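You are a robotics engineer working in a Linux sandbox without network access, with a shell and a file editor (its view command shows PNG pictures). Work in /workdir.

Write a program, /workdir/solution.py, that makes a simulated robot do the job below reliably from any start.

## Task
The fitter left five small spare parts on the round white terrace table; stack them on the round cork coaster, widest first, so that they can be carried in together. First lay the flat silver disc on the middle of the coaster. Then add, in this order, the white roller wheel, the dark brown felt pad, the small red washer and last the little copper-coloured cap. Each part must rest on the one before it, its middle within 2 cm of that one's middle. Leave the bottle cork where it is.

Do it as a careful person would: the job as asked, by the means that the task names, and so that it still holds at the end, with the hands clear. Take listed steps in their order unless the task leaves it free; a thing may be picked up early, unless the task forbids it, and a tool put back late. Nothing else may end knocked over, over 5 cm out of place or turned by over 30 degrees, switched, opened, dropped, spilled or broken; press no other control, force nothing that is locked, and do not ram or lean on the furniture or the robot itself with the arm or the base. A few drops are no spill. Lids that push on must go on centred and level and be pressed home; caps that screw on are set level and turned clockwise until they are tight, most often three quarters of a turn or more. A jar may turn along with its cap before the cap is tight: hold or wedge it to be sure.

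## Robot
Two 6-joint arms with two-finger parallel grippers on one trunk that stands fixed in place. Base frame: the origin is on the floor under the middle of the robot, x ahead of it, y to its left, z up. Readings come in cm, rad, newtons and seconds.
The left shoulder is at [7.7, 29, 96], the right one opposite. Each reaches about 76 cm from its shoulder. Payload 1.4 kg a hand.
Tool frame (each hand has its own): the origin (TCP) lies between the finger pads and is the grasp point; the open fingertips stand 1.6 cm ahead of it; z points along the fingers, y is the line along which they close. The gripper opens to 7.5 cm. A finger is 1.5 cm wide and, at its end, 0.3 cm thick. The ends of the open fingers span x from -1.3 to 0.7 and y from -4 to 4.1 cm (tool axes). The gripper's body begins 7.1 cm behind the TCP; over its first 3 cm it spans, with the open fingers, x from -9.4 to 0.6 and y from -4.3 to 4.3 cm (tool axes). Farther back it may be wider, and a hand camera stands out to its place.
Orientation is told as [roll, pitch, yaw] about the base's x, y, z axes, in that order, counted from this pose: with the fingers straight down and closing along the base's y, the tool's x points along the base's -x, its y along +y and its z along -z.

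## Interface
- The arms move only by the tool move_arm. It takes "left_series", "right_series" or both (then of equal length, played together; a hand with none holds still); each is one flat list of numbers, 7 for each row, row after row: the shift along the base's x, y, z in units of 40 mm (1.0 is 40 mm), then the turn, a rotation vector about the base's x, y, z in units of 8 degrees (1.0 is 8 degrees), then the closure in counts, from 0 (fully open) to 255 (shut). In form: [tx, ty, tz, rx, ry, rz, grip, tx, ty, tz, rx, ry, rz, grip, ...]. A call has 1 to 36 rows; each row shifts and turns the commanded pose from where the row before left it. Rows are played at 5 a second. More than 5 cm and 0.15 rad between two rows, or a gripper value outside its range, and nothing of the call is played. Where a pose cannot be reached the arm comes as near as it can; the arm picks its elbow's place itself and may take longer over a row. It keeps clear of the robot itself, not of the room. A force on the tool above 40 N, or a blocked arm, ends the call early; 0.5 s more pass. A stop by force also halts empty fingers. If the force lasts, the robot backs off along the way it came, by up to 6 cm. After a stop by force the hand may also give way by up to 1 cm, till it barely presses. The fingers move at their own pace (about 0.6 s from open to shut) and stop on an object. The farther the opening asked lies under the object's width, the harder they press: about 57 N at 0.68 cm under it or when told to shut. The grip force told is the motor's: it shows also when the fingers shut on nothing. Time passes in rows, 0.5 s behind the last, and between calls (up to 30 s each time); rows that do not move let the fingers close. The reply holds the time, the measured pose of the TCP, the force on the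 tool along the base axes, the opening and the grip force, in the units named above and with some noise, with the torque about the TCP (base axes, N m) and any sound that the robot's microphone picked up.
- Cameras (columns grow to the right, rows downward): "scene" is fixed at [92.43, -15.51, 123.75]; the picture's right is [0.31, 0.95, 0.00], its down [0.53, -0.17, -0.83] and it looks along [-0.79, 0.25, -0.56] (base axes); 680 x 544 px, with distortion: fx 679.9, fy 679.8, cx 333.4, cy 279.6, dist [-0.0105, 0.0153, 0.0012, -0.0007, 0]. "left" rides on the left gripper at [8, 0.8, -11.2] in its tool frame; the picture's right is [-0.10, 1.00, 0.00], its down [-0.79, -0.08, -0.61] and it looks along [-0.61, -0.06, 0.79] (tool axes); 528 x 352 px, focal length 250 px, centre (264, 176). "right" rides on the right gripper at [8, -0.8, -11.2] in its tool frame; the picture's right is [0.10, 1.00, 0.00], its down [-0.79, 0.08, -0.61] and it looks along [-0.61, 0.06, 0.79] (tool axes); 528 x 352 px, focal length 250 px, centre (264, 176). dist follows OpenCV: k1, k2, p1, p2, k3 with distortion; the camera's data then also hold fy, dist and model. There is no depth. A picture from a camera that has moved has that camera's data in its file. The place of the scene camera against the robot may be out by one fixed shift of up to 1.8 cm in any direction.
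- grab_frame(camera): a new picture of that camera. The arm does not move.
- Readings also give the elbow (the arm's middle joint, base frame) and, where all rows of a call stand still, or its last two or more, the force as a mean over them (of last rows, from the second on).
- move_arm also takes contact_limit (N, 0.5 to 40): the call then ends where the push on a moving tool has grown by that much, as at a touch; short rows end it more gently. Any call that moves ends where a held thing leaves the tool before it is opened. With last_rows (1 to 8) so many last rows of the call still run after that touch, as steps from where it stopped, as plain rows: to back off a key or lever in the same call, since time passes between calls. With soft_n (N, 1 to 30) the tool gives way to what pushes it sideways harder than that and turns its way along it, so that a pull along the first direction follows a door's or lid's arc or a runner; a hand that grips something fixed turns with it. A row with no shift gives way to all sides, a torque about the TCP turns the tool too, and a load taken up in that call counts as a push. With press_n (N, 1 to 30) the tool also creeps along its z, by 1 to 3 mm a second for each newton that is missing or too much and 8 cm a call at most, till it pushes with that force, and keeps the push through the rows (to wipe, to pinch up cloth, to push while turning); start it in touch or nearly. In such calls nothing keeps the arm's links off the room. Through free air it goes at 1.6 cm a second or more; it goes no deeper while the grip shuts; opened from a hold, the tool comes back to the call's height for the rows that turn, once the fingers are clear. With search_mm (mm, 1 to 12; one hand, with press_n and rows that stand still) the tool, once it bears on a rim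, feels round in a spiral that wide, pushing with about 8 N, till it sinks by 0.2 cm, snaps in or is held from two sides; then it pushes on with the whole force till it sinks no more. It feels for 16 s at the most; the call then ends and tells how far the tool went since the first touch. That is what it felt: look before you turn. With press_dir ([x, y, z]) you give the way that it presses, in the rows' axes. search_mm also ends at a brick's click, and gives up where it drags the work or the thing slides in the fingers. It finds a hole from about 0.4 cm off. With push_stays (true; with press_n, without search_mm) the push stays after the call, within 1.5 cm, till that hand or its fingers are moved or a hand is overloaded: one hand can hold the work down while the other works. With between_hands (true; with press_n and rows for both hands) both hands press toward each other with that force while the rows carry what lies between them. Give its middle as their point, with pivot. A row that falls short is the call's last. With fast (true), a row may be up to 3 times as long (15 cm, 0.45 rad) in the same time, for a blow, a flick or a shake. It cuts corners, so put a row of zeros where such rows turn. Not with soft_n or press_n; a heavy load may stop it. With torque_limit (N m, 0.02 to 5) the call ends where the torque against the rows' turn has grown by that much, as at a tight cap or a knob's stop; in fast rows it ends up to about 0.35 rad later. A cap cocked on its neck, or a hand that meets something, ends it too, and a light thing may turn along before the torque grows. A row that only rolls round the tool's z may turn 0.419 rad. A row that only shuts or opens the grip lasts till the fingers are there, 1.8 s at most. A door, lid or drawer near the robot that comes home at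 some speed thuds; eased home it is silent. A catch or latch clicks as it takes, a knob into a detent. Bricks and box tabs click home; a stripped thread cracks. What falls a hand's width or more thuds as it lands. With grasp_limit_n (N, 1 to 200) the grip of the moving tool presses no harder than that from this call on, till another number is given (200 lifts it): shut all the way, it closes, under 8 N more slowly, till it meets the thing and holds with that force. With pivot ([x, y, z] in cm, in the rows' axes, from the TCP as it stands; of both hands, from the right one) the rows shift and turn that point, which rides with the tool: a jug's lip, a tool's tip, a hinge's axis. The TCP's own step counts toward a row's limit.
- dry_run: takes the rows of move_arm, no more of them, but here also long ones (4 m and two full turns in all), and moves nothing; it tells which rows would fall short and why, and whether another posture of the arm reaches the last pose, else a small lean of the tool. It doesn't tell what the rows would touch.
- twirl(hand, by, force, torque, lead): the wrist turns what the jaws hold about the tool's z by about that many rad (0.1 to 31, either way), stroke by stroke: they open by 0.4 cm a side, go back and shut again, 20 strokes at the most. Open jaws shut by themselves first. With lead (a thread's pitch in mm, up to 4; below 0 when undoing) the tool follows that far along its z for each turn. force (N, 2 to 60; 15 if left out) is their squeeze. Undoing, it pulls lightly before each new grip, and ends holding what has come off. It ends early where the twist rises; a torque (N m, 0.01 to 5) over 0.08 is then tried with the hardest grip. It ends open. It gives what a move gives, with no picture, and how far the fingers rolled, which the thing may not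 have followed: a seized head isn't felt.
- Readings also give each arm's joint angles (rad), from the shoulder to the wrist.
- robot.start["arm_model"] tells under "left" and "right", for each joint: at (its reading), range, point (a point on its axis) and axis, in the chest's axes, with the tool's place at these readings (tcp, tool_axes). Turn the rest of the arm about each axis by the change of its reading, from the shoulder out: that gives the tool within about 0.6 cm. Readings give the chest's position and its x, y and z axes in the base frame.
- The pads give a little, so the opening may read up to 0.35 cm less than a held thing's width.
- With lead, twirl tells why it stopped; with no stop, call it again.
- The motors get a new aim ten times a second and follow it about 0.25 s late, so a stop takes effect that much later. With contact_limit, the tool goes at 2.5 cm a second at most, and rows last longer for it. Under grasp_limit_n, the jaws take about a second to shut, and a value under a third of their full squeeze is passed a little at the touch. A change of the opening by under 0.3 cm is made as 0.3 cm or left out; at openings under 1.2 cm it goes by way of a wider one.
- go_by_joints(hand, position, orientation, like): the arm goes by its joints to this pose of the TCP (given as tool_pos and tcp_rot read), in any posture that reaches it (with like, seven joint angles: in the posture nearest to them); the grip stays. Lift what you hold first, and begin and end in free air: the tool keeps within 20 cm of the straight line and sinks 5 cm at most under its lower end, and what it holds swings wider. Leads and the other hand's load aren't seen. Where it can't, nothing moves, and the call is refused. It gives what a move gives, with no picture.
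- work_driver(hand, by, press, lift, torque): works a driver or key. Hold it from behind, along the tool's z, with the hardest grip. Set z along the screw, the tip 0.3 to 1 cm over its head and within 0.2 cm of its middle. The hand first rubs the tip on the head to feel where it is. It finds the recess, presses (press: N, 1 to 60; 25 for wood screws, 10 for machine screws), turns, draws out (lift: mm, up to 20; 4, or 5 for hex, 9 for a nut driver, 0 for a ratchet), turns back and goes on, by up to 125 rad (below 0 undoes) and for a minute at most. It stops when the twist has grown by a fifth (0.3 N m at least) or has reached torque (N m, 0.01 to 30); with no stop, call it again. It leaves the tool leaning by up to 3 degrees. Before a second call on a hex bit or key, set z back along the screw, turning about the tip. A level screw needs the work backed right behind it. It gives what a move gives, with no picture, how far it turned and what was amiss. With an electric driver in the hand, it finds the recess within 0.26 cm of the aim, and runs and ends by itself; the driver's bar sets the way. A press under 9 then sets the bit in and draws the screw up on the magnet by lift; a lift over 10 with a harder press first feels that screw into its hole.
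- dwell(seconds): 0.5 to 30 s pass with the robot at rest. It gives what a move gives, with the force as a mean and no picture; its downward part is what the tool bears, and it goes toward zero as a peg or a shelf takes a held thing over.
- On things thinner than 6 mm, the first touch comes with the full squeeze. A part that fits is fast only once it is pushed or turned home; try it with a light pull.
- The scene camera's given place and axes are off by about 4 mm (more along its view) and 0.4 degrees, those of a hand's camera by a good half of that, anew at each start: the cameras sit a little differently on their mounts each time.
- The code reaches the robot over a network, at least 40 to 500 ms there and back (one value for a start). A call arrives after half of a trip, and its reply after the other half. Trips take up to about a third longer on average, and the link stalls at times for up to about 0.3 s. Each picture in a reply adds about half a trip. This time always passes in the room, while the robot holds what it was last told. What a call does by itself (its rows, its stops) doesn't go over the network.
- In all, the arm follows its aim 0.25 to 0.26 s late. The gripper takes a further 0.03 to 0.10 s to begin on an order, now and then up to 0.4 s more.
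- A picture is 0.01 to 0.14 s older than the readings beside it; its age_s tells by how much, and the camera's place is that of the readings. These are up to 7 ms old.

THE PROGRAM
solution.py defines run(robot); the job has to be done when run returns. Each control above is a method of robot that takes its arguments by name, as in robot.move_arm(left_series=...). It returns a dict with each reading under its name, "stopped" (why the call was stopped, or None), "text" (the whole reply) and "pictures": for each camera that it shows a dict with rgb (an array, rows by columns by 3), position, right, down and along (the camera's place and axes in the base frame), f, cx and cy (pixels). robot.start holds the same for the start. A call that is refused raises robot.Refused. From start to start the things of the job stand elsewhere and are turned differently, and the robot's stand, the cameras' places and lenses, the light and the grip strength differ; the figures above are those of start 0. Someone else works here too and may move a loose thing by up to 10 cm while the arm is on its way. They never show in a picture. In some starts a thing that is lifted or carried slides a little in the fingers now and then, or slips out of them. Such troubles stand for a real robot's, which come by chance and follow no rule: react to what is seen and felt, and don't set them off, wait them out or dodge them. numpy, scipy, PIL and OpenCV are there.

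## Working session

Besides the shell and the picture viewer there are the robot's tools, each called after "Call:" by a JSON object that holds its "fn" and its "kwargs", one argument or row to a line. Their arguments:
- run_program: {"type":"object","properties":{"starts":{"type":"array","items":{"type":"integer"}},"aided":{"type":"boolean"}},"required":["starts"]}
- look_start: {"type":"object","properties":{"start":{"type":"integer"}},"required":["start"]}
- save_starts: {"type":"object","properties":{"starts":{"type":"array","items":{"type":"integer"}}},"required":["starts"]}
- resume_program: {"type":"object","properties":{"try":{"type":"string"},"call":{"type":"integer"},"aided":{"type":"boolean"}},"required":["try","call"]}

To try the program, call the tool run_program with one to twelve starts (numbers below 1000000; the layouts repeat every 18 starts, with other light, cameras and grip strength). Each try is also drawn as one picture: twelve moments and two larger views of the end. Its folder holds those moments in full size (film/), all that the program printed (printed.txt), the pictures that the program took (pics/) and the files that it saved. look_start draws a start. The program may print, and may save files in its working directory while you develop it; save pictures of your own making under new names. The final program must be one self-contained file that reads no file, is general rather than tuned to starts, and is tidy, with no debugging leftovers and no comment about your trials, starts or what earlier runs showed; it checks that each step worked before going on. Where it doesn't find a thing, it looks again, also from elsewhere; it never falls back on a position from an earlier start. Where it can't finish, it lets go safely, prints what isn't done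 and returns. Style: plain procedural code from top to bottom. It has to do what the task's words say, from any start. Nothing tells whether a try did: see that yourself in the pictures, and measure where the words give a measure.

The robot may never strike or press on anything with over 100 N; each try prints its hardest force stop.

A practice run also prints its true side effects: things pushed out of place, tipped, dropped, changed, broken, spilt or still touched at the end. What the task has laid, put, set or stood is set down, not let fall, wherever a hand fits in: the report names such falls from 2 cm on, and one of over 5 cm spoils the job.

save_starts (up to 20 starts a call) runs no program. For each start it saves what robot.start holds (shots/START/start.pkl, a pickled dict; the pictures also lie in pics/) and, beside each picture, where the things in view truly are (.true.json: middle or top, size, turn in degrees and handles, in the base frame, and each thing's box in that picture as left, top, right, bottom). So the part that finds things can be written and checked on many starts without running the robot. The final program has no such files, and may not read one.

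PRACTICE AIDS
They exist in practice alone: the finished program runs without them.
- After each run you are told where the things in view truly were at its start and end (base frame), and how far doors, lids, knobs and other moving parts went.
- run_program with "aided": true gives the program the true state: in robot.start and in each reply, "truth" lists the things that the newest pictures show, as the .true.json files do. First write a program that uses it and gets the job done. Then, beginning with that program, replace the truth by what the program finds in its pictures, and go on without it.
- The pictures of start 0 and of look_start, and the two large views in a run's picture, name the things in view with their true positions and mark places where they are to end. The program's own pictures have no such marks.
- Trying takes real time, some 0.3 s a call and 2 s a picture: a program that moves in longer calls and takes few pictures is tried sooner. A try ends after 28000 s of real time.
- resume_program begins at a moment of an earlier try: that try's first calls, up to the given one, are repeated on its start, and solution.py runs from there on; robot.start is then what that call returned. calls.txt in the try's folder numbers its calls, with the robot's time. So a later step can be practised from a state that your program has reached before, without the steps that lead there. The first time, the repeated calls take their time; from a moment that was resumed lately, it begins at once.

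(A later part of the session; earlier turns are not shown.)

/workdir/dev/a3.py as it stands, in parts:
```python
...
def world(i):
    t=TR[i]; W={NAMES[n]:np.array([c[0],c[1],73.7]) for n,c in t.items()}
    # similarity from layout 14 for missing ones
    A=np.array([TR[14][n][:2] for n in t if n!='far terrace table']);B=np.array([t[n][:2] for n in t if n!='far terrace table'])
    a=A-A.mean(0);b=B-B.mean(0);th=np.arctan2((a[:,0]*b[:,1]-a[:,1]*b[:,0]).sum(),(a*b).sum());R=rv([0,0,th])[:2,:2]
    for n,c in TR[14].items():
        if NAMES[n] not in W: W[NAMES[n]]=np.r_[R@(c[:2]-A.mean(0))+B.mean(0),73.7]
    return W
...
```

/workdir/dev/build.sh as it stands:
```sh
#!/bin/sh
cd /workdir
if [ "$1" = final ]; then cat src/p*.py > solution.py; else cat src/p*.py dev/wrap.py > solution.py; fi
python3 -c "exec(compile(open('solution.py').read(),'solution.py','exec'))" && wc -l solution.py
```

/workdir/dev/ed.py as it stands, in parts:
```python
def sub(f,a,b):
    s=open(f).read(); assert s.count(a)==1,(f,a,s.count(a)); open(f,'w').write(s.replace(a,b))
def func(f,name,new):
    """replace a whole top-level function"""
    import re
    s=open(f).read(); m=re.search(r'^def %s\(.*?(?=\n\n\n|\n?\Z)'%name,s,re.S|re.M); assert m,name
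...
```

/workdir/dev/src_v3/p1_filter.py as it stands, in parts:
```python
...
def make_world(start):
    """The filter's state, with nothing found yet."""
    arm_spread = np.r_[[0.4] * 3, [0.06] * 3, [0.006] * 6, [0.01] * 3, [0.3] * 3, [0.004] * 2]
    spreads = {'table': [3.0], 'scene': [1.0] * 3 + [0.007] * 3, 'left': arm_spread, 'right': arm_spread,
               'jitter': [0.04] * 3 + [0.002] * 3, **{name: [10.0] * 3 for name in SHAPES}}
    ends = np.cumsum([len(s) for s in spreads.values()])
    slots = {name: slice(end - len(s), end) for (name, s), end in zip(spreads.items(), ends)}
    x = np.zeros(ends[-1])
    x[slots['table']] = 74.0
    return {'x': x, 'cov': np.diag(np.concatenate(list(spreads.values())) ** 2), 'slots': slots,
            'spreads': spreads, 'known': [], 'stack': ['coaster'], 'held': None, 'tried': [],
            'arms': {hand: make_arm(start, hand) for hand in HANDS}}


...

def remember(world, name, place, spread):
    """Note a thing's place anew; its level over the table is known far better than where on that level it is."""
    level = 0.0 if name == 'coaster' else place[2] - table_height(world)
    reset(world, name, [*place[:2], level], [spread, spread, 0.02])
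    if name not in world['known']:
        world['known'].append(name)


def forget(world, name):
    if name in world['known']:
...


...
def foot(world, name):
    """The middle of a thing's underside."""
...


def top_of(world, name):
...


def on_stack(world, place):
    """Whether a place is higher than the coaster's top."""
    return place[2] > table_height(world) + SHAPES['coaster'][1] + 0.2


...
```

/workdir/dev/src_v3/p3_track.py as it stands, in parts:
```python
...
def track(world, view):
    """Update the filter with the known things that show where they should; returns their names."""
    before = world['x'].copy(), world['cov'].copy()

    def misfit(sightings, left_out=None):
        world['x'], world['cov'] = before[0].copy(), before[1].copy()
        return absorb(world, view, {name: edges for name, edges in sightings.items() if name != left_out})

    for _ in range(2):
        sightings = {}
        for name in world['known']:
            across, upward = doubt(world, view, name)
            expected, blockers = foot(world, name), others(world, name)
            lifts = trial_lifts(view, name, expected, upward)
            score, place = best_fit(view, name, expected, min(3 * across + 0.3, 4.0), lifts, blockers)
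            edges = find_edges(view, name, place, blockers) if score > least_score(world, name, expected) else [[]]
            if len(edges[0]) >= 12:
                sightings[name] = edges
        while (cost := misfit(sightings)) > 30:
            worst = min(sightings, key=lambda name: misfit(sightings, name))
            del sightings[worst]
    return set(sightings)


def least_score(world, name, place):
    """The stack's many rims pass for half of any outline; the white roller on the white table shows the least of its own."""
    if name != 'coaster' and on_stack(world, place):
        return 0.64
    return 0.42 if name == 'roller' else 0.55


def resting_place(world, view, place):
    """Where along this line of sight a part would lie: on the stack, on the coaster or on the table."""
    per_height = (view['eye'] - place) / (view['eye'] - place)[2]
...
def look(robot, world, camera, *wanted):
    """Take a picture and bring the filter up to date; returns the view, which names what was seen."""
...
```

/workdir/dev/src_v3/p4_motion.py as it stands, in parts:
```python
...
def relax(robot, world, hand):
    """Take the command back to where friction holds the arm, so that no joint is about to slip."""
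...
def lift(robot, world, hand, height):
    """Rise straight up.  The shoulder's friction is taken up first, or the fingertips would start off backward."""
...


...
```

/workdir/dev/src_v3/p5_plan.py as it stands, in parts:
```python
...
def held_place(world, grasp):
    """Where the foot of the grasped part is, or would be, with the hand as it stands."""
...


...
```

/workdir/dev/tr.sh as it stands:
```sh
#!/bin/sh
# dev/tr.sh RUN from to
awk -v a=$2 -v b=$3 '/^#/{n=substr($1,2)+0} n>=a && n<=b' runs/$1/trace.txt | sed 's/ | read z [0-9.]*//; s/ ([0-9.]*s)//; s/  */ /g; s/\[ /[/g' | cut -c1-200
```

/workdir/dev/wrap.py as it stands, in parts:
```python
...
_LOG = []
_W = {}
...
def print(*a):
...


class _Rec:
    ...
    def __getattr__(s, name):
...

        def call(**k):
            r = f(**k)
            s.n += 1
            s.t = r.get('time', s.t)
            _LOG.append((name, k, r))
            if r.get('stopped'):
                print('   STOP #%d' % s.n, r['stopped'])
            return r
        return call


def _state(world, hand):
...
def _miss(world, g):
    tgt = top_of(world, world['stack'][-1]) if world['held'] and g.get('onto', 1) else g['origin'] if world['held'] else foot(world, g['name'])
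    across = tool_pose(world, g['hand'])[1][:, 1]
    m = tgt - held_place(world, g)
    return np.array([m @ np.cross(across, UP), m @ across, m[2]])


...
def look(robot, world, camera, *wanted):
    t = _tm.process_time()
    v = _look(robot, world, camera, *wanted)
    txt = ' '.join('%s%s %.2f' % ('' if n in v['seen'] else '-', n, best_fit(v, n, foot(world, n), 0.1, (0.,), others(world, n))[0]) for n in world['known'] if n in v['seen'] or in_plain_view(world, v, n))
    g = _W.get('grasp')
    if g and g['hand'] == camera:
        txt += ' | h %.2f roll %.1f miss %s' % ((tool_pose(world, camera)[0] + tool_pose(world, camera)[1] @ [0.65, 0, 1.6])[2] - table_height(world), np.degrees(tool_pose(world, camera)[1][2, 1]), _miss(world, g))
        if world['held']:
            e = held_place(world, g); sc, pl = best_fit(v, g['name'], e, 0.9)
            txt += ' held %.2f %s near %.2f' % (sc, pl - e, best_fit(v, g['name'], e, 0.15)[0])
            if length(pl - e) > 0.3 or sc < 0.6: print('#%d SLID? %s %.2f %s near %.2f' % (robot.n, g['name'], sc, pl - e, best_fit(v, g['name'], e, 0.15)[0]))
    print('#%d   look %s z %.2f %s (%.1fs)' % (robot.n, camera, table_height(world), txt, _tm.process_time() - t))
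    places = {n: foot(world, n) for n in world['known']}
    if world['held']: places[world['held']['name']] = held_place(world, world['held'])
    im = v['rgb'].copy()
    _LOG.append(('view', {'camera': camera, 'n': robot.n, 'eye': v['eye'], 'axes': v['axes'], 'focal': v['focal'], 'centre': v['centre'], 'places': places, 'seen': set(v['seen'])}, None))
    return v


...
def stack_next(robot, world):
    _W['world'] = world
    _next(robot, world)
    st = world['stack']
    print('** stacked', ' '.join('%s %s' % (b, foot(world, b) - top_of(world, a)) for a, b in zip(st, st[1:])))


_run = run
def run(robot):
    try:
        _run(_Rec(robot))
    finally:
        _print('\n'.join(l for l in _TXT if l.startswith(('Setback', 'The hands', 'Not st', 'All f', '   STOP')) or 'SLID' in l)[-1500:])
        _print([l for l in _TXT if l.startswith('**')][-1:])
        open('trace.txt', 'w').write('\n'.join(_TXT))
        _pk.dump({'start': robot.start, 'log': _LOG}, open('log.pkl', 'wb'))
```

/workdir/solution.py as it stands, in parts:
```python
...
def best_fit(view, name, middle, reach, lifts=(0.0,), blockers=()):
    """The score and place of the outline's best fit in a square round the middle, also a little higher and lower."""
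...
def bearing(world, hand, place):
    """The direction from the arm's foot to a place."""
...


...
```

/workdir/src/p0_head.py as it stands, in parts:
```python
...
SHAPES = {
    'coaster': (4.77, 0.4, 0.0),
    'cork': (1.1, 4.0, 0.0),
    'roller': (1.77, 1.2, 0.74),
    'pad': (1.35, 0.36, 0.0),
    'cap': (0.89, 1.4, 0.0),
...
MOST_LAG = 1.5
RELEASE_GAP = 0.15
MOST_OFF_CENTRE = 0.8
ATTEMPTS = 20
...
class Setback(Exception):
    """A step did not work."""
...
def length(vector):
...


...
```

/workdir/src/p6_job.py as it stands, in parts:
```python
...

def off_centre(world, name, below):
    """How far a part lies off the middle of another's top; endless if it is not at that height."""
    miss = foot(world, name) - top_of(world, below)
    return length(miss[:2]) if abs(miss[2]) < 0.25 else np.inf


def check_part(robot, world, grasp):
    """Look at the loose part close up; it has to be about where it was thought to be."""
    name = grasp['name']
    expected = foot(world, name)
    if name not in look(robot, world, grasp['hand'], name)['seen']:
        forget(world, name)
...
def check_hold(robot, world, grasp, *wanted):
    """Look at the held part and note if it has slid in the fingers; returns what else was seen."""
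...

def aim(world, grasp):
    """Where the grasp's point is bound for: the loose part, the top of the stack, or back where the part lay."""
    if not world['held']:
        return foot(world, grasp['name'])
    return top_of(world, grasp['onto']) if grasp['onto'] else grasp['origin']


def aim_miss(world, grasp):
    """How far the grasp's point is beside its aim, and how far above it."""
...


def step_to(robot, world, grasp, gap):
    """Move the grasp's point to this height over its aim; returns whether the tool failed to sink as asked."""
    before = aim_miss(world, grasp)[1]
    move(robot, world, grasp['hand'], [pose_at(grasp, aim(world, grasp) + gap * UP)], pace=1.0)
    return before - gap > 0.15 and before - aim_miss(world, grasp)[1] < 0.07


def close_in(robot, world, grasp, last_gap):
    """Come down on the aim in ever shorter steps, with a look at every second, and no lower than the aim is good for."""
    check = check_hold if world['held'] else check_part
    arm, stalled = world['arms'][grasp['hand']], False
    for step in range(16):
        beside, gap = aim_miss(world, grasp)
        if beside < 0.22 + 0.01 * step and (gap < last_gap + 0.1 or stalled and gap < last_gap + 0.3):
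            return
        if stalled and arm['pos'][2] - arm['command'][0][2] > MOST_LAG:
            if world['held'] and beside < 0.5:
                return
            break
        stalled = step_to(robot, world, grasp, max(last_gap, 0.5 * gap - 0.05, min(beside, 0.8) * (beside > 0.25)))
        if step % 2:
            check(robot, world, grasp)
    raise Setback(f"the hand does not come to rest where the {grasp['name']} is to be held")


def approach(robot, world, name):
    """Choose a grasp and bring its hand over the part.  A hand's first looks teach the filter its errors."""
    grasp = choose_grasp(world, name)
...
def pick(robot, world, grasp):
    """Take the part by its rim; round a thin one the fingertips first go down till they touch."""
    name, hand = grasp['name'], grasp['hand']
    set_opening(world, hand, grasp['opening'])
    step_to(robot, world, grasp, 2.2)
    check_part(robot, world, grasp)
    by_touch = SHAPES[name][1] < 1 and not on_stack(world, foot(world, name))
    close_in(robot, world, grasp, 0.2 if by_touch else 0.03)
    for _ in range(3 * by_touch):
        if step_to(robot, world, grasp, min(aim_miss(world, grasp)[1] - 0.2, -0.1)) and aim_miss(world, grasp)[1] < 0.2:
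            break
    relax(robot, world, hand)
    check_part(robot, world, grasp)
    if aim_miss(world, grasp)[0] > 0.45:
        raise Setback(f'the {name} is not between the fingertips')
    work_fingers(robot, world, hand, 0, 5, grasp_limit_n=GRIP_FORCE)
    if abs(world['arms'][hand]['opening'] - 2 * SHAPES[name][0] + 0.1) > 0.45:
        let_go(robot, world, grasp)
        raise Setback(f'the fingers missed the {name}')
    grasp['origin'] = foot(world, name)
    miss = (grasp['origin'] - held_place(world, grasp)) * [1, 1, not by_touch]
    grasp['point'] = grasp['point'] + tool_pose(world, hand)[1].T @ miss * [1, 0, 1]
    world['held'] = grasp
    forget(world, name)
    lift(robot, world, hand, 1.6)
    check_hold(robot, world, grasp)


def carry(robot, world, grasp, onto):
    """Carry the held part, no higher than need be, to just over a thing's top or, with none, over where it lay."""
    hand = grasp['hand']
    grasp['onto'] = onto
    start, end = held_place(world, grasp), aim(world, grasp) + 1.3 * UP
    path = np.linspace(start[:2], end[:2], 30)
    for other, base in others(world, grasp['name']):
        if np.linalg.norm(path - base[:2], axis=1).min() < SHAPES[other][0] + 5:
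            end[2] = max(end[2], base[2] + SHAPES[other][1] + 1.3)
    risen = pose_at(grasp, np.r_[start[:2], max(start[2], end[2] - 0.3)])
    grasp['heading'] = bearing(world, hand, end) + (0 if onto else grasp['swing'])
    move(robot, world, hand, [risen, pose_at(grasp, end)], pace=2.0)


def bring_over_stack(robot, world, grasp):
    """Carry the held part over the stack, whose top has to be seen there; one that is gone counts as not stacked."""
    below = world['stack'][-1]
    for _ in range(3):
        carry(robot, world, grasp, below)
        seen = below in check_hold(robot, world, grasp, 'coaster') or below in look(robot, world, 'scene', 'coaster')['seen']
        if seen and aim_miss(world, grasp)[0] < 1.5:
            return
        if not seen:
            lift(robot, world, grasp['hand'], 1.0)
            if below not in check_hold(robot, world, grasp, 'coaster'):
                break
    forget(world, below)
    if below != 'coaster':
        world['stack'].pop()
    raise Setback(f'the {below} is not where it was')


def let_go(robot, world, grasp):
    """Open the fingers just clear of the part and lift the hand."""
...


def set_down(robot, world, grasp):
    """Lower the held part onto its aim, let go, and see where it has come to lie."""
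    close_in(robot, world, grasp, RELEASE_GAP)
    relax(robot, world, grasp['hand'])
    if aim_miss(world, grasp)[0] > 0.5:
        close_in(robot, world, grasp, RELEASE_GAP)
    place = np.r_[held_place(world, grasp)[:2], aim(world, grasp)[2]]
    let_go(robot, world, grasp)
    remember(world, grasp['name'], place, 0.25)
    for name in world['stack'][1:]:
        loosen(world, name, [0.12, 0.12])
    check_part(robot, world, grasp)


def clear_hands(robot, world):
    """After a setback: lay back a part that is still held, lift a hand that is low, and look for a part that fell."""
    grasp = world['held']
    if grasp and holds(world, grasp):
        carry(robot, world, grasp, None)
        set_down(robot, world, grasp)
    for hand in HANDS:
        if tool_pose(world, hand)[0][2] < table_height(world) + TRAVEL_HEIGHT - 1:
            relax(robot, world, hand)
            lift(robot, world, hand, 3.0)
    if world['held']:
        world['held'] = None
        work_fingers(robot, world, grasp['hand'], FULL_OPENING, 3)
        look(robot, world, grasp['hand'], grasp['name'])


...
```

```bash
cd /workdir && python3 - <<'E'
import sys; sys.path.insert(0,'dev')
from ed import *
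sub('src/p0_head.py','RELEASE_GAP = 0.15\n','')
f='src/p1_filter.py'
sub(f,"'held': None, 'tried': [],","'held': None, 'tried': [], 'homes': {},")
sub(f,'''def remember(world''','''def loosen_stack(world, spread):
    """Allow that any part of the stack has slid on the one under it, with those over it riding along."""
    for level in range(1, len(world['stack'])):
        for axis in (0, 1):
            riders = [world['slots'][name].start + axis for name in world['stack'][level:]]
            world['cov'][np.ix_(riders, riders)] += spread ** 2


def remember(world''')
sub(f,'''def on_stack(world''','''def off_centre(world, name, below):
    """How far a part lies off the middle of another's top; endless if it is not at that height."""
    miss = foot(world, name) - top_of(world, below)
    return length(miss[:2]) if abs(miss[2]) < 0.25 else np.inf


def covered(world, name):
    return any(off_centre(world, other, name) < SHAPES[name][0] for other in world['known'])


def on_stack(world''')
f='src/p3_track.py'
func(f,'least_score','''
def least_score(world, name, place):
    """The stack's many rims pass for half of any outline, and the white roller shows little of its own."""
    if name == 'roller' and name in world['stack'] and covered(world, name):
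        return 1.0
    if name != 'coaster' and on_stack(world, place):
        return 0.64
    return 0.42 if name == 'roller' else 0.55
''')
f='src/p6_job.py'
sub(f,'''def off_centre(world, name, below):
    """How far a part lies off the middle of another's top; endless if it is not at that height."""
    miss = foot(world, name) - top_of(world, below)
    return length(miss[:2]) if abs(miss[2]) < 0.25 else np.inf


''','')
func(f,'aim','''
def aim(world, grasp):
    """Where the grasp's point is bound for: the loose part, the top of the stack, or back where the part first lay."""
    if not world['held']:
        return foot(world, grasp['name'])
    return top_of(world, grasp['onto']) if grasp['onto'] else world['homes'][grasp['name']]
''')
sub(f,'''    grasp['origin'] = foot(world, name)
    miss = (grasp['origin'] - held_place(world, grasp)) * [1, 1, not by_touch]
''','''    world['homes'].setdefault(name, foot(world, name))
    miss = (foot(world, name) - held_place(world, grasp)) * [1, 1, not by_touch]
''')
func(f,'close_in','''
def close_in(robot, world, grasp, last_gap):
    """Come down on the aim in ever shorter steps, with a look at every second, and no lower than the aim is good for."""
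    check = check_hold if world['held'] else check_part
    arm, stalls = world['arms'][grasp['hand']], 0
    for step in range(18):
        beside, gap = aim_miss(world, grasp)
        allowed = 0.4 if world['held'] and gap < 0.15 else 0.22 + 0.01 * step
        if beside < allowed and gap < last_gap + 0.1 * min(1 + stalls, 4):
            return
        if stalls and arm['pos'][2] - arm['command'][0][2] > MOST_LAG:
            if world['held'] and beside < 0.5:
                return
            break
        next_gap = max(last_gap, 0.5 * gap - 0.05, min(beside, 0.8) if beside > 0.25 else last_gap)
        stalls = stalls + 1 if step_to(robot, world, grasp, next_gap) else 0
        if step % 2:
            check(robot, world, grasp)
    raise Setback(f"the hand does not come to rest where the {grasp['name']} is to be held")
''')
sub(f,"return before - gap > 0.15 and before - aim_miss(world, grasp)[1] < 0.07","return before - gap > 0.09 and before - aim_miss(world, grasp)[1] < 0.06")
func(f,'bring_over_stack','''
def bring_over_stack(robot, world, grasp):
    """Carry the held part over the stack, whose top has to be seen there; one that is gone counts as not stacked."""
    below = world['stack'][-1]
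    for _ in range(3):
        carry(robot, world, grasp, below)
        if below not in check_hold(robot, world, grasp, 'coaster'):
            loosen_stack(world, 0.25)
            lift(robot, world, grasp['hand'], 1.0)
            if below not in check_hold(robot, world, grasp, 'coaster') | look(robot, world, 'scene', 'coaster')['seen']:
                break
        if aim_miss(world, grasp)[0] < 1.5:
            return
    forget(world, below)
    if below != 'coaster':
        world['stack'].pop()
    raise Setback(f'the {below} is not where it was')
''')
func(f,'set_down','''
def set_down(robot, world, grasp):
    """Lower the held part onto its aim, let go, and see where it has come to lie.

    A tall part goes down till it touches.  A thin one stops a hair short, or the fingertips beside
    it would drag the part underneath as they open.
    """
    last_gap = -0.05 if SHAPES[grasp['name']][1] > 1 else 0.12
    close_in(robot, world, grasp, last_gap)
    relax(robot, world, grasp['hand'])
    if aim_miss(world, grasp)[0] > 0.55:
        close_in(robot, world, grasp, last_gap)
    place = np.r_[held_place(world, grasp)[:2], aim(world, grasp)[2]]
    let_go(robot, world, grasp)
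    remember(world, grasp['name'], place, 0.3)
    loosen_stack(world, 0.12)
    check_part(robot, world, grasp)
''')
sub(f,"0.5 * gap - 0.05","0.5 * gap - 0.08")
E
grep -n "origin" src/*.py | cut -c1-170
```

```text
src/p3_track.py:94:    return [grasp for grasp in world['tried'] if grasp['name'] == name and length(place - grasp['origin']) < 1.5]
src/p5_plan.py:56:                grasp = {'name': name, 'hand': hand, 'origin': place, 'swing': swing, 'heading': heading, 'tilt': tilt,
src/p5_plan.py:73:            cost += max(at_goal[hand, tilt], strain(world, hand, *pose_at(grasp, grasp['origin'])))
```

```bash
cd /workdir && python3 - <<'E'
import sys; sys.path.insert(0,'dev')
from ed import *
sub('src/p1_filter.py'," 'homes': {},","")
f='src/p6_job.py'
sub(f,"    world['homes'].setdefault(name, foot(world, name))\n","")
func(f,'aim','''
def aim(world, grasp):
    """Where the grasp's point is bound for: the loose part, the top of the stack, or a spare place on the table."""
    if not world['held']:
        return foot(world, grasp['name'])
    return top_of(world, grasp['onto']) if grasp['onto'] else spare_place(world, grasp['hand'])
''')
sub(f,"with none, over where it lay.","with none, over a spare place.")
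sub(f,"bearing(world, hand, end) + (0 if onto else grasp['swing'])","bearing(world, hand, end)")
sub(f,"lay back a part that is still held","lay aside a part that is still held")
open('src/p5_plan.py','a').write('''

def spare_place(world, hand):
    """A free place on the table, on the arm's side of the coaster."""
    coaster = foot(world, 'coaster')
    headings = bearing(world, hand, coaster) + np.array([0, 0.7, -0.7, 1.4, -1.4])
    places = coaster - 8.5 * np.c_[np.cos(headings), np.sin(headings), 0 * headings]
    return max(places, key=lambda place: min([7.0] + [length(place - foot(world, name)) for name in world['known']]))
''')
f='dev/wrap.py'
sub(f,"g['origin'] if world['held']","spare_place(world, g['hand']) if world['held']")
sub(f,'''        def call(**k):
            r = f(**k)
''','''        def call(**k):
            if name == 'move_arm' and _W.get('fault') is not None:
                key = [x for x in k if x.endswith('_series')][0]
                rows = np.reshape(k[key], (-1, 7)); left = np.linalg.norm(np.cumsum(rows[::-1, :2], 0)[::-1], axis=1) * 4
                i = int(np.argmax(left <= _W.pop('fault')))
                rows = np.vstack([rows] + [rows[-1]] * max(0, min(36, i + 8) - len(rows)))
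                rows[i:i + 2, 6] = 255 * (1 - (2 * SHAPES[_W['grasp']['name']][0] + 0.9) / 7.5)
                k[key] = rows.ravel().tolist()
                print('FAULT #%d %s at %.1f from the stack' % (s.n + 1, _W['grasp']['name'], left[i]))
            r = f(**k)
''')
sub(f,'''    _W['world'] = world
''','''    _W['world'] = world
    _LOG.append(('world', {'n': robot.n, 'world': _pk.dumps(world)}, None))
''')
sub(f,'''_run = run
''','''_FAULTS = 0.0
_carry = carry
def carry(robot, world, grasp, onto):
    if 'rng' not in _W:
        _W['rng'] = np.random.default_rng(int(robot.start['pictures']['scene']['rgb'].sum()) if 'scene' in robot.start.get('pictures', {}) else 0); _W['hit'] = set()
    if onto and grasp['name'] not in _W['hit']:
        _W['hit'].add(grasp['name'])
        if _W['rng'].random() < _FAULTS:
            _W['fault'] = max(0.01, _W['rng'].uniform(-2, 9))
    _carry(robot, world, grasp, onto)


_run = run
''')
sub(f,"'   STOP')) or 'SLID' in l)[-1500:])","'   STOP', 'FAULT')) or 'SLID' in l)[:900])")
sub(f,"if length(pl - e) > 0.3 or sc < 0.6:","if sc > best_fit(v, g['name'], e, 0.15)[0] + 0.1 or sc < 0.5:")
open('dev/build.sh','w').write('''#!/bin/sh
cd /workdir
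if [ "$1" = final ]; then cat src/p*.py > solution.py; else cat src/p*.py dev/wrap.py > solution.py; [ -n "$1" ] && echo "_FAULTS = $1" >> solution.py; fi
python3 -c "exec(compile(open('solution.py').read(),'solution.py','exec'))" && wc -l solution.py
''')
E
dev/build.sh 0.6; tail -3 solution.py
```

```text
1204 solution.py
        open('trace.txt', 'w').write('\n'.join(_TXT))
        _pk.dump({'start': robot.start, 'log': _LOG}, open('log.pkl', 'wb'))
_FAULTS = 0.6
```

Call:
{"fn": "run_program", "kwargs": {
  "starts": [20,21,22,23,24,25],
  "aided": true
}}

```text
start 20: the program ran to its end; ended at 759 s after 481 calls; force stops 0; side effects: pipe cap tipped; picture: runs/012_start20/film.png
truly, at the start (base frame, cm): shower screen middle [45.2, 9.1, 73.9], turned 174.0 degrees; cork coaster middle [43.8, -5.8, 73.9], turned 174.0 degrees; door roller middle [40.4, -20.6, 74.3], turned 174.0 degrees; felt pad middle [35.0, 7.1, 73.9], turned 174.0 degrees; tap washer middle [32.1, -12.7, 73.9], turned 174.0 degrees; pipe cap middle [54.5, -9.9, 74.4], turned 174.0 degrees
truly, at the end (base frame, cm): shower screen middle [44.1, -6.1, 74.3], turned 158.0 degrees; cork coaster middle [43.9, -6.2, 73.9], turned 176.0 degrees; door roller middle [44.3, -5.9, 75.1], turned 158.0 degrees; felt pad middle [41.4, -5.7, 74.8], turned 161.0 degrees; tap washer middle [40.2, -5.7, 74.7], turned -165.0 degrees; pipe cap middle [36.3, -10.5, 74.6], turned -49.0 degrees
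   STOP #54 stopped in row 5 (right hand): the held thing left the tool; the commanded pose is now the measured one
Setback: the right arm was stopped: stopped in row 5 (right hand): the held thing left the tool; the commanded pose is now the measured one
FAULT #133 washer at 0.6 from the stack
Setback: the washer has slipped out
FAULT #155 cap at 2.3 from the stack
Setback: the cap has slipped out
Setback: the cap is not to be seen
Setback: the washer is not where it was
Setback: the washer is not where it was
Setback: the fingers missed the washer
Setback: the fingers missed the washer
Setback: the fingers missed the washer
Setback: the fingers missed the washer
Setback: the fingers missed the washer
Setback: the fingers missed the washer
Setback: the fingers missed the washer
Setback: the washer is not where it was
Setback: the washer is not to be seen
Setback: the fingers missed the 
['** stacked disc [-0.09 -0.12  0.05] roller [ 0.08 -0.    0.02] pad [-0.16 -0.22 -0.01] washer [-0.29  0.36  0.  ]']

start 21: the program ran to its end; ended at 754 s after 491 calls; force stops 0; side effects: none; picture: runs/012_start21/film.png
truly, at the start (base frame, cm): shower screen middle [42.9, 19.1, 73.9], turned -178.0 degrees; cork coaster middle [43.6, 4.1, 73.9], turned -178.0 degrees; door roller middle [42.2, -10.9, 74.3], turned -178.0 degrees; felt pad middle [33.1, 15.7, 73.9], turned -178.0 degrees; tap washer middle [32.9, -4.3, 73.9], turned -178.0 degrees; pipe cap middle [54.7, 1.6, 74.4], turned -178.0 degrees; cork middle [58.0, 16.8, 75.7], turned -178.0 degrees; far terrace table middle [56.5, 4.7, 36.6], turned -178.0 degrees
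truly, at the end (base frame, cm): shower screen middle [43.4, 4.2, 74.3], turned 164.0 degrees; cork coaster middle [43.6, 4.2, 73.9], turned -178.0 degrees; door roller middle [43.6, 4.4, 75.1], turned 154.0 degrees; felt pad middle [44.6, 3.8, 75.9], turned 152.0 degrees; tap washer middle [36.1, 9.5, 73.9], turned 170.0 degrees; pipe cap middle [36.5, 9.3, 74.8], turned 152.0 degrees
FAULT #23 disc at 1.9 from the stack
Setback: the disc has slipped out
FAULT #75 roller at 3.9 from the stack
Setback: the roller has slipped out
FAULT #128 pad at 0.0 from the stack
Setback: the pad has slipped out
FAULT #152 washer at 4.4 from the stack
Setback: the washer has slipped out
FAULT #204 cap at 0.0 from the stack
Setback: the cap has slipped out
Setback: the cap has moved
Setback: the cap is not where it was
Setback: the washer is not where it was
Setback: the washer is not to be seen
Setback: the washer is not to be seen
Setback: the washer is not to be seen
Setback: the washer is not to be seen
Setback: the washer is not to be seen
Setback: the washer is not to be seen
Setback: the washer is not to be seen
Setback: the washer is not to be seen
Setback: the washer is not to be seen
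Setback: the washer is not to be seen
Setback: the washer is not to be seen
Setback: the was
['** stacked disc [-0.13 -0.05  0.1 ] roller [ 0.11  0.25 -0.03] pad [ 0.43  0.12 -0.03] washer [0.02 0.02 0.  ]']

start 22: the program ran to its end; ended at 356 s after 199 calls; force stops 0; side effects: none; picture: runs/012_start22/film.png
truly, at the start (base frame, cm): shower screen middle [40.1, 16.0, 73.9], turned -177.0 degrees; cork coaster middle [40.8, 1.0, 73.9], turned -177.0 degrees; door roller middle [39.5, -14.1, 74.3], turned -177.0 degrees; felt pad middle [30.2, 12.5, 73.9], turned -177.0 degrees; tap washer middle [30.2, -7.5, 73.9], turned -177.0 degrees; pipe cap middle [51.9, -1.5, 74.4], turned -177.0 degrees; cork middle [55.2, 13.7, 75.7], turned -177.0 degrees; far terrace table middle [53.8, 1.6, 36.6], turned -177.0 degrees
truly, at the end (base frame, cm): shower screen middle [40.7, 1.1, 74.3], turned -135.0 degrees; cork coaster middle [40.8, 1.1, 73.9], turned -177.0 degrees; door roller middle [40.7, 1.3, 75.1], turned 156.0 degrees; felt pad middle [40.8, 1.6, 75.9], turned 179.0 degrees; tap washer middle [41.0, 1.6, 76.2], turned -160.0 degrees; pipe cap middle [41.1, 1.8, 77.1], turned -167.0 degrees
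FAULT #23 disc at 6.3 from the stack
#24 SLID? disc 0.26 [-0.28  0.9   0.  ] near 0.05
Setback: the disc has slipped out
FAULT #79 roller at 6.3 from the stack
#80 SLID? roller 0.06 [0.84 0.77 0.  ] near 0.03
Setback: the roller has slipped out
FAULT #133 pad at 0.5 from the stack
Setback: the pad has slipped out
All five parts are stacked on the coaster.
['** stacked disc [0.03 0.05 0.04] roller [-0.14  0.22 -0.02] pad [ 0.19  0.22 -0.03] washer [0.14 0.05 0.03] cap [ 0.07  0.15 -0.  ]']

start 23: the program ran to its end; ended at 414 s after 263 calls; force stops 0; side effects: none; picture: runs/012_start23/film.png
truly, at the start (base frame, cm): shower screen middle [47.3, 14.6, 73.9], turned -179.0 degrees; cork coaster middle [47.7, -0.4, 73.9], turned -179.0 degrees; door roller middle [46.0, -15.4, 74.3], turned -179.0 degrees; felt pad middle [37.4, 11.4, 73.9], turned -179.0 degrees; tap washer middle [36.9, -8.7, 73.9], turned -179.0 degrees; pipe cap middle [58.8, -3.1, 74.4], turned -179.0 degrees; far terrace table middle [60.7, -0.1, 36.6], turned -179.0 degrees; cork middle [62.4, 11.9, 75.7], turned -179.0 degrees
truly, at the end (base frame, cm): shower screen middle [47.6, -0.6, 74.3], turned 136.0 degrees; cork coaster middle [47.7, -0.4, 73.9], turned -179.0 degrees; door roller middle [47.6, -0.7, 75.1], turned -143.0 degrees; felt pad middle [47.4, -1.0, 75.9], turned 164.0 degrees; tap washer middle [47.3, -1.0, 76.2], turned -178.0 degrees; pipe cap middle [47.4, -1.1, 77.1], turned 167.0 degrees
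Setback: the disc has moved
FAULT #28 disc at 3.9 from the stack
#29 SLID? disc 0.16 [0.99 0.39 0.  ] near -0.03
Setback: the disc has slipped out
Setback: the disc is not where it was
#65 SLID? disc 0.50 [0.35 0.74 0.  ] near 0.50
#70 SLID? disc 0.49 [0.14 0.08 0.  ] near 0.49
FAULT #94 roller at 1.9 from the stack
Setback: the roller has slipped out
Setback: the roller does not lie on the middle of the disc
FAULT #228 cap at 7.2 from the stack
Setback: the cap has slipped out
All five parts are stacked on the coaster.
['** stacked disc [-0.01 -0.2   0.08] roller [-0.09 -0.26  0.02] pad [-0.2  -0.17 -0.03] washer [-0.14  0.07  0.04] cap [ 0.   -0.05  0.  ]']

start 24: the program ran to its end; ended at 355 s after 244 calls; force stops 0; side effects: tap washer tipped; picture: runs/012_start24/film.png
truly, at the start (base frame, cm): shower screen middle [42.1, 23.5, 73.9], turned 180.0 degrees; cork coaster middle [42.1, 8.5, 73.9], turned 180.0 degrees; door roller middle [40.1, -6.5, 74.3], turned 180.0 degrees; felt pad middle [32.1, 20.6, 73.9], turned 180.0 degrees; tap washer middle [31.1, 0.6, 73.9], turned 180.0 degrees; pipe cap middle [53.1, 5.5, 74.4], turned 180.0 degrees; cork middle [57.1, 20.5, 75.7], turned 180.0 degrees; far terrace table middle [55.1, 8.5, 36.6], turned 180.0 degrees
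truly, at the end (base frame, cm): shower screen middle [42.2, 8.8, 74.3], turned -180.0 degrees; cork coaster middle [42.1, 8.5, 73.9], turned -179.0 degrees; door roller middle [41.9, 9.0, 75.1], turned -107.0 degrees; felt pad middle [41.9, 8.9, 75.9], turned -161.0 degrees; tap washer middle [42.1, 8.8, 76.2], turned 134.0 degrees; pipe cap middle [42.1, 8.8, 77.1], turned 177.0 degrees; cork middle [57.1, 20.5, 75.7], turned 180.0 degrees
Setback: the disc is not where it was
Setback: the disc is not where it was
FAULT #37 disc at 3.9 from the stack
Setback: the disc has slipped out
FAULT #81 roller at 3.9 from the stack
Setback: the roller has slipped out
FAULT #127 pad at 6.4 from the stack
Setback: the pad has slipped out
FAULT #176 washer at 1.8 from the stack
Setback: the washer has slipped out
All five parts are stacked on the coaster.
['** stacked disc [0.11 0.27 0.11] roller [-0.32  0.22 -0.03] pad [ 0.02 -0.06 -0.02] washer [ 0.16 -0.15  0.02] cap [ 0.01  0.02 -0.  ]']

start 25: the program ran to its end; ended at 217 s after 163 calls; force stops 0; side effects: none; picture: runs/012_start25/film.png
truly, at the start (base frame, cm): shower screen middle [44.9, 10.4, 73.9], turned -177.0 degrees; cork coaster middle [45.7, -4.6, 73.9], turned -177.0 degrees; door roller middle [44.4, -19.7, 74.3], turned -177.0 degrees; felt pad middle [35.0, 6.8, 73.9], turned -177.0 degrees; tap washer middle [35.1, -13.2, 73.9], turned -177.0 degrees; pipe cap middle [56.8, -7.0, 74.4], turned -177.0 degrees; cork middle [60.0, 8.2, 75.7], turned -177.0 degrees; far terrace table middle [58.6, -3.9, 36.6], turned -177.0 degrees
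truly, at the end (base frame, cm): shower screen middle [45.9, -4.5, 74.3], turned 168.0 degrees; cork coaster middle [45.7, -4.6, 73.9], turned -177.0 degrees; door roller middle [46.3, -4.2, 75.1], turned 156.0 degrees; felt pad middle [46.3, -4.3, 75.9], turned 164.0 degrees; tap washer middle [46.4, -4.7, 76.2], turned -170.0 degrees; pipe cap middle [46.4, -4.6, 77.1], turned -169.0 degrees
Setback: the disc has moved
FAULT #28 disc at 0.0 from the stack
Setback: the disc has slipped out
FAULT #51 roller at 4.1 from the stack
#52 SLID? roller 0.18 [0.95 0.78 0.  ] near -0.06
Setback: the roller has slipped out
FAULT #129 washer at 0.5 from the stack
Setback: the washer has slipped out
All five parts are stacked on the coaster.
['** stacked disc [0.33 0.12 0.09] roller [0.28 0.21 0.01] pad [-0.05 -0.09 -0.03] washer [ 0.1  -0.29  0.03] cap [-0.01 -0.01  0.  ]']
```

```bash
cd /workdir && dev/tr.sh 012_start21 200 275 | grep -v " cmd " | cut -c1-170; echo; dev/tr.sh 012_start24 1 24 | grep -v " cmd " | cut -c1-170; cat dev/show.py
```

```text
#200 look left z 73.80 cap 0.81 | h 0.06 roll 0.1 miss [0.16 0.08 0.2 ]
#203 look left z 73.80 | h 1.16 roll 0.3 miss [-10.63 -2.8 1.69] held 0.78 [0.08 -0.06 0. ] near 0.79
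FAULT #204 cap at 0.0 from the stack
Setback: the cap has slipped out
#208 look left z 73.83 coaster 0.96 cork 0.91 disc 0.90 -washer 0.11 cap 0.64 | h 7.72 roll -0.2 miss [4.58 -0.95 -7.31]
== cap: left tilt 15 swing 0 at [47.4 1.44 74.2 ] level 0.36 tip_shift [-0.17 -0.18 0.02]
#210 look left z 73.84 coaster 0.76 cork 0.63 -washer 0.02 cap 0.67 | h 8.04 roll -0.1 miss [-2.15 0.27 -7.39]
Setback: the cap has moved
== cap: left tilt 12 swing 0 at [46.18 2.58 74.21] level 0.36 tip_shift [-0.17 -0.18 0.02]
#212 look left z 73.85 coaster 0.93 cork 0.89 disc 0.85 -washer 0.10 | h 6.41 roll -0.2 miss [-0. 0.16 -5.75]
Setback: the cap is not where it was
#214 look scene z 73.84 coaster 0.99 cork 0.93 disc 0.93 -pad 0.52 -washer 0.45
#216 look right z 73.85 coaster 0.96 cork 0.88 disc 0.79 pad 0.00 -washer 0.12
#218 look right z 73.84 coaster 0.97 cork 0.88 disc 0.76 -washer 0.22
#220 look right z 73.83 coaster 0.92 cork 0.87 disc 0.71
#222 look right z 73.82 coaster 0.93 disc 0.76
#225 look left z 73.82 coaster 0.97 cork 0.93 disc 0.89 -washer 0.19 cap 0.66 | h 15.09 roll -0.0 miss [6.72 4.53 -12.4 ]
== cap: left tilt 9 swing 0 at [45.35 3.28 76.17] level 2.36 tip_shift [-0.17 -0.18 0.02]
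#227 look left z 73.82 coaster 0.97 cork 0.94 disc 0.91 -washer 0.16 cap 0.71 | h 8.62 roll -0.1 miss [-0.04 0.34 -5.95]
#229 look left z 73.82 coaster 0.95 cork 0.86 disc 0.91 -washer 0.07 cap 0.78 | h 4.97 roll -0.1 miss [-0.27 -0.01 -2.31]
#232 look left z 73.82 coaster 0.91 disc 0.90 -washer 0.02 cap 0.81 | h 3.07 roll -0.1 miss [0.04 -0.06 -0.4 ]
#235 look left z 73.82 coaster 0.93 disc 0.89 -washer 0.00 cap 0.80 | h 2.61 roll -0.2 miss [0.12 -0.02 0.06]
#237 look left z 73.82 coaster 0.92 disc 0.90 -washer 0.03 cap 0.79 | h 2.65 roll -0.2 miss [0.09 -0. 0.03]
#240 look left z 73.82 coaster 0.94 cork 0.73 disc 0.93 -washer 0.18 | h 3.91 roll -0.3 miss [-1.53 0.31 -0.88] held 0.80 [-0.02 -0.06 0. ] near 0.80
#242 look left z 73.82 coaster 0.97 cork 0.96 disc 0.93 -washer 0.11 | h 4.75 roll -0.1 miss [-0.13 0.29 -1.74] held 0.81 [0. 0.02 0. ] near 0.81
#244 look left z 73.82 coaster 0.94 cork 0.94 disc 0.92 -washer 0.30 | h 6.03 roll 0.1 miss [-0.1 0.21 -3.01] held 0.81 [0. 0. 0.] near 0.81
#245 look scene z 73.81 coaster 0.66 cork 0.93 disc 0.65 -washer -0.02
Setback: the washer is not where it was
#249 look left z 73.80 cork 0.90 | h 1.32 roll -0.0 miss [0.33 -0.03 -1.07] held 0.76 [0.02 -0.02 0. ] near 0.76
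#252 look left z 73.80 cork 0.90 | h 0.47 roll 0.1 miss [-0.32 -0.02 -0.25] held 0.76 [-0.02 0.02 0. ] near 0.76
#255 look left z 73.80 cork 0.91 | h 0.34 roll 0.0 miss [0.12 0.07 -0.1 ] held 0.74 [0.08 0.08 0. ] near 0.74
#260 look left z 73.81 cork 0.94 disc 0.89 pad 0.92 cap 0.85 | h 3.04 roll 0.1 miss [0.24 0.01 -2.8 ]
#264 look scene z 73.80 coaster 0.99 cork 0.93 disc 0.90 pad 0.83 cap 0.89
#266 look right z 73.81 coaster 0.99 cork 0.88 disc 0.86 pad 0.85 cap 0.80
#268 look right z 73.81 coaster 0.98 cork 0.88 disc 0.85 pad 0.85
#270 look right z 73.80 coaster 0.96 cork 0.88 disc 0.82 pad 0.81
#272 look right z 73.81 coaster 0.98 disc 0.76 pad 0.87 cap 0.73
#275 look left z 73.84 coaster 0.93 cork 0.93 disc 0.89 pad 0.95 cap 0.71 | h 14.80 roll -0.1 miss [-4.1 3.43 -14.47]

#3 look scene z 73.48 coaster 0.99 pad 0.99 disc 0.93 cork 0.92 cap 0.91 roller 0.79 washer 0.78
== disc: left tilt 0 swing 0 at [41.69 24.4 73.48] level 0.00 tip_shift None
#5 look left z 73.24 coaster 0.98 disc 0.81 cork 0.91 cap 0.88 roller 0.75 washer 0.76 | h 14.74 roll 0.5 miss [0. 12. -14.79]
#7 look left z 72.91 coaster 0.99 pad 0.98 disc 0.78 cork 0.90 roller 0.75 washer 0.77 | h 14.22 roll -0.1 miss [6.13 0.44 -14.25]
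== disc: left tilt 0 swing 0 at [41.85 23.7 72.91] level 0.00 tip_shift [-0.07 0.11 0.39]
#9 look left z 73.16 coaster 0.98 -disc 0.54 cork 0.88 | h 6.37 roll -0.4 miss [-0.12 0.19 -6.37]
Setback: the disc is not where it was
#11 look scene z 73.18 coaster 0.99 pad 0.99 cork 0.92 cap 0.90 roller 0.79 washer 0.78 disc 0.93
== disc: left tilt 0 swing 30 at [41.73 23.64 73.18] level 0.00 tip_shift [-0.08 0.11 0.39]
#13 look left z 73.12 coaster 0.90 cap 0.88 disc 0.70 | h 6.68 roll 0.4 miss [-0.15 -0.55 -6.69]
#15 look left z 73.15 coaster 0.76 cap 0.83 disc 0.62 | h 2.39 roll -0.5 miss [-0.53 0.18 -2.4 ]
#18 look left z 73.11 coaster 0.74 -disc 0.51 | h 0.42 roll -0.1 miss [0.11 0.12 -0.42]
Setback: the disc is not where it was
#22 look scene z 73.11 coaster 0.99 pad 0.99 cork 0.92 cap 0.91 roller 0.80 washer 0.78 disc 0.93
== disc: left tilt 0 swing -30 at [41.9 23.53 73.11] level 0.00 tip_shift [-0.08 0.11 0.39]
#24 look left z 73.13 coaster 0.75 pad 0.98 washer 0.90 disc 0.73 | h 6.68 roll 0.2 miss [0.22 -0.17 -6.69]
# python3 dev/show.py RUN call,call,... [crop]
from lib import *
run_=sys.argv[1]; calls=[int(c) for c in sys.argv[2].split(',')]; crop=len(sys.argv)>3 and sys.argv[3]!='full'
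L=pickle.load(open(glob.glob(f'runs/{run_}/log.pkl')[0],'rb'))['log']; ims=[]
for i,(k,a,r) in enumerate(L):
    if k=='view' and a['n'] in calls:
        j=max(j for j in range(i) if L[j][0]=='grab_frame'); pic=L[j][2]['pictures'][a['camera']]
        v=dict(a,rgb=pic['rgb']); K=3 if crop else 1
        im=cv2.resize(pic['rgb'],None,fx=K,fy=K,interpolation=cv2.INTER_CUBIC)
        if not (crop and sys.argv[3]=='raw'):
          for n,b in a['places'].items():
            if (b-v['eye'])@v['axes'][:,2]<3: continue
            for u in project(v,outline(v,n,b)[0]+b):
                if abs(u).max()<2000: cv2.circle(im,(int((u[0]+.5)*K),int((u[1]+.5)*K)),1 if crop else 0,(0,220,0) if n in a['seen'] else (255,0,255),-1)
        if crop:
            c=(267,130) if a['camera']!='scene' else project(v,a['places']['coaster']).astype(int)
            im=im[max(0,c[1]-60)*K:(c[1]+60)*K,max(0,c[0]-65)*K:(c[0]+65)*K].copy()
        cv2.putText(im,str(a['n']),(4,16),0,.55,(255,0,0),2); ims.append(im)
mont(ims,4 if crop else 3,'pics/m.png')
```

```bash
cd /workdir && python3 dev/zoom.py disc 012_start24:9,13,15,18,24 && cp pics/m.png pics/m1.png && python3 dev/show.py 012_start21 208,210,212,227,242,260,264 full && cp pics/m.png pics/m2.png
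```

```text
(no output)
```

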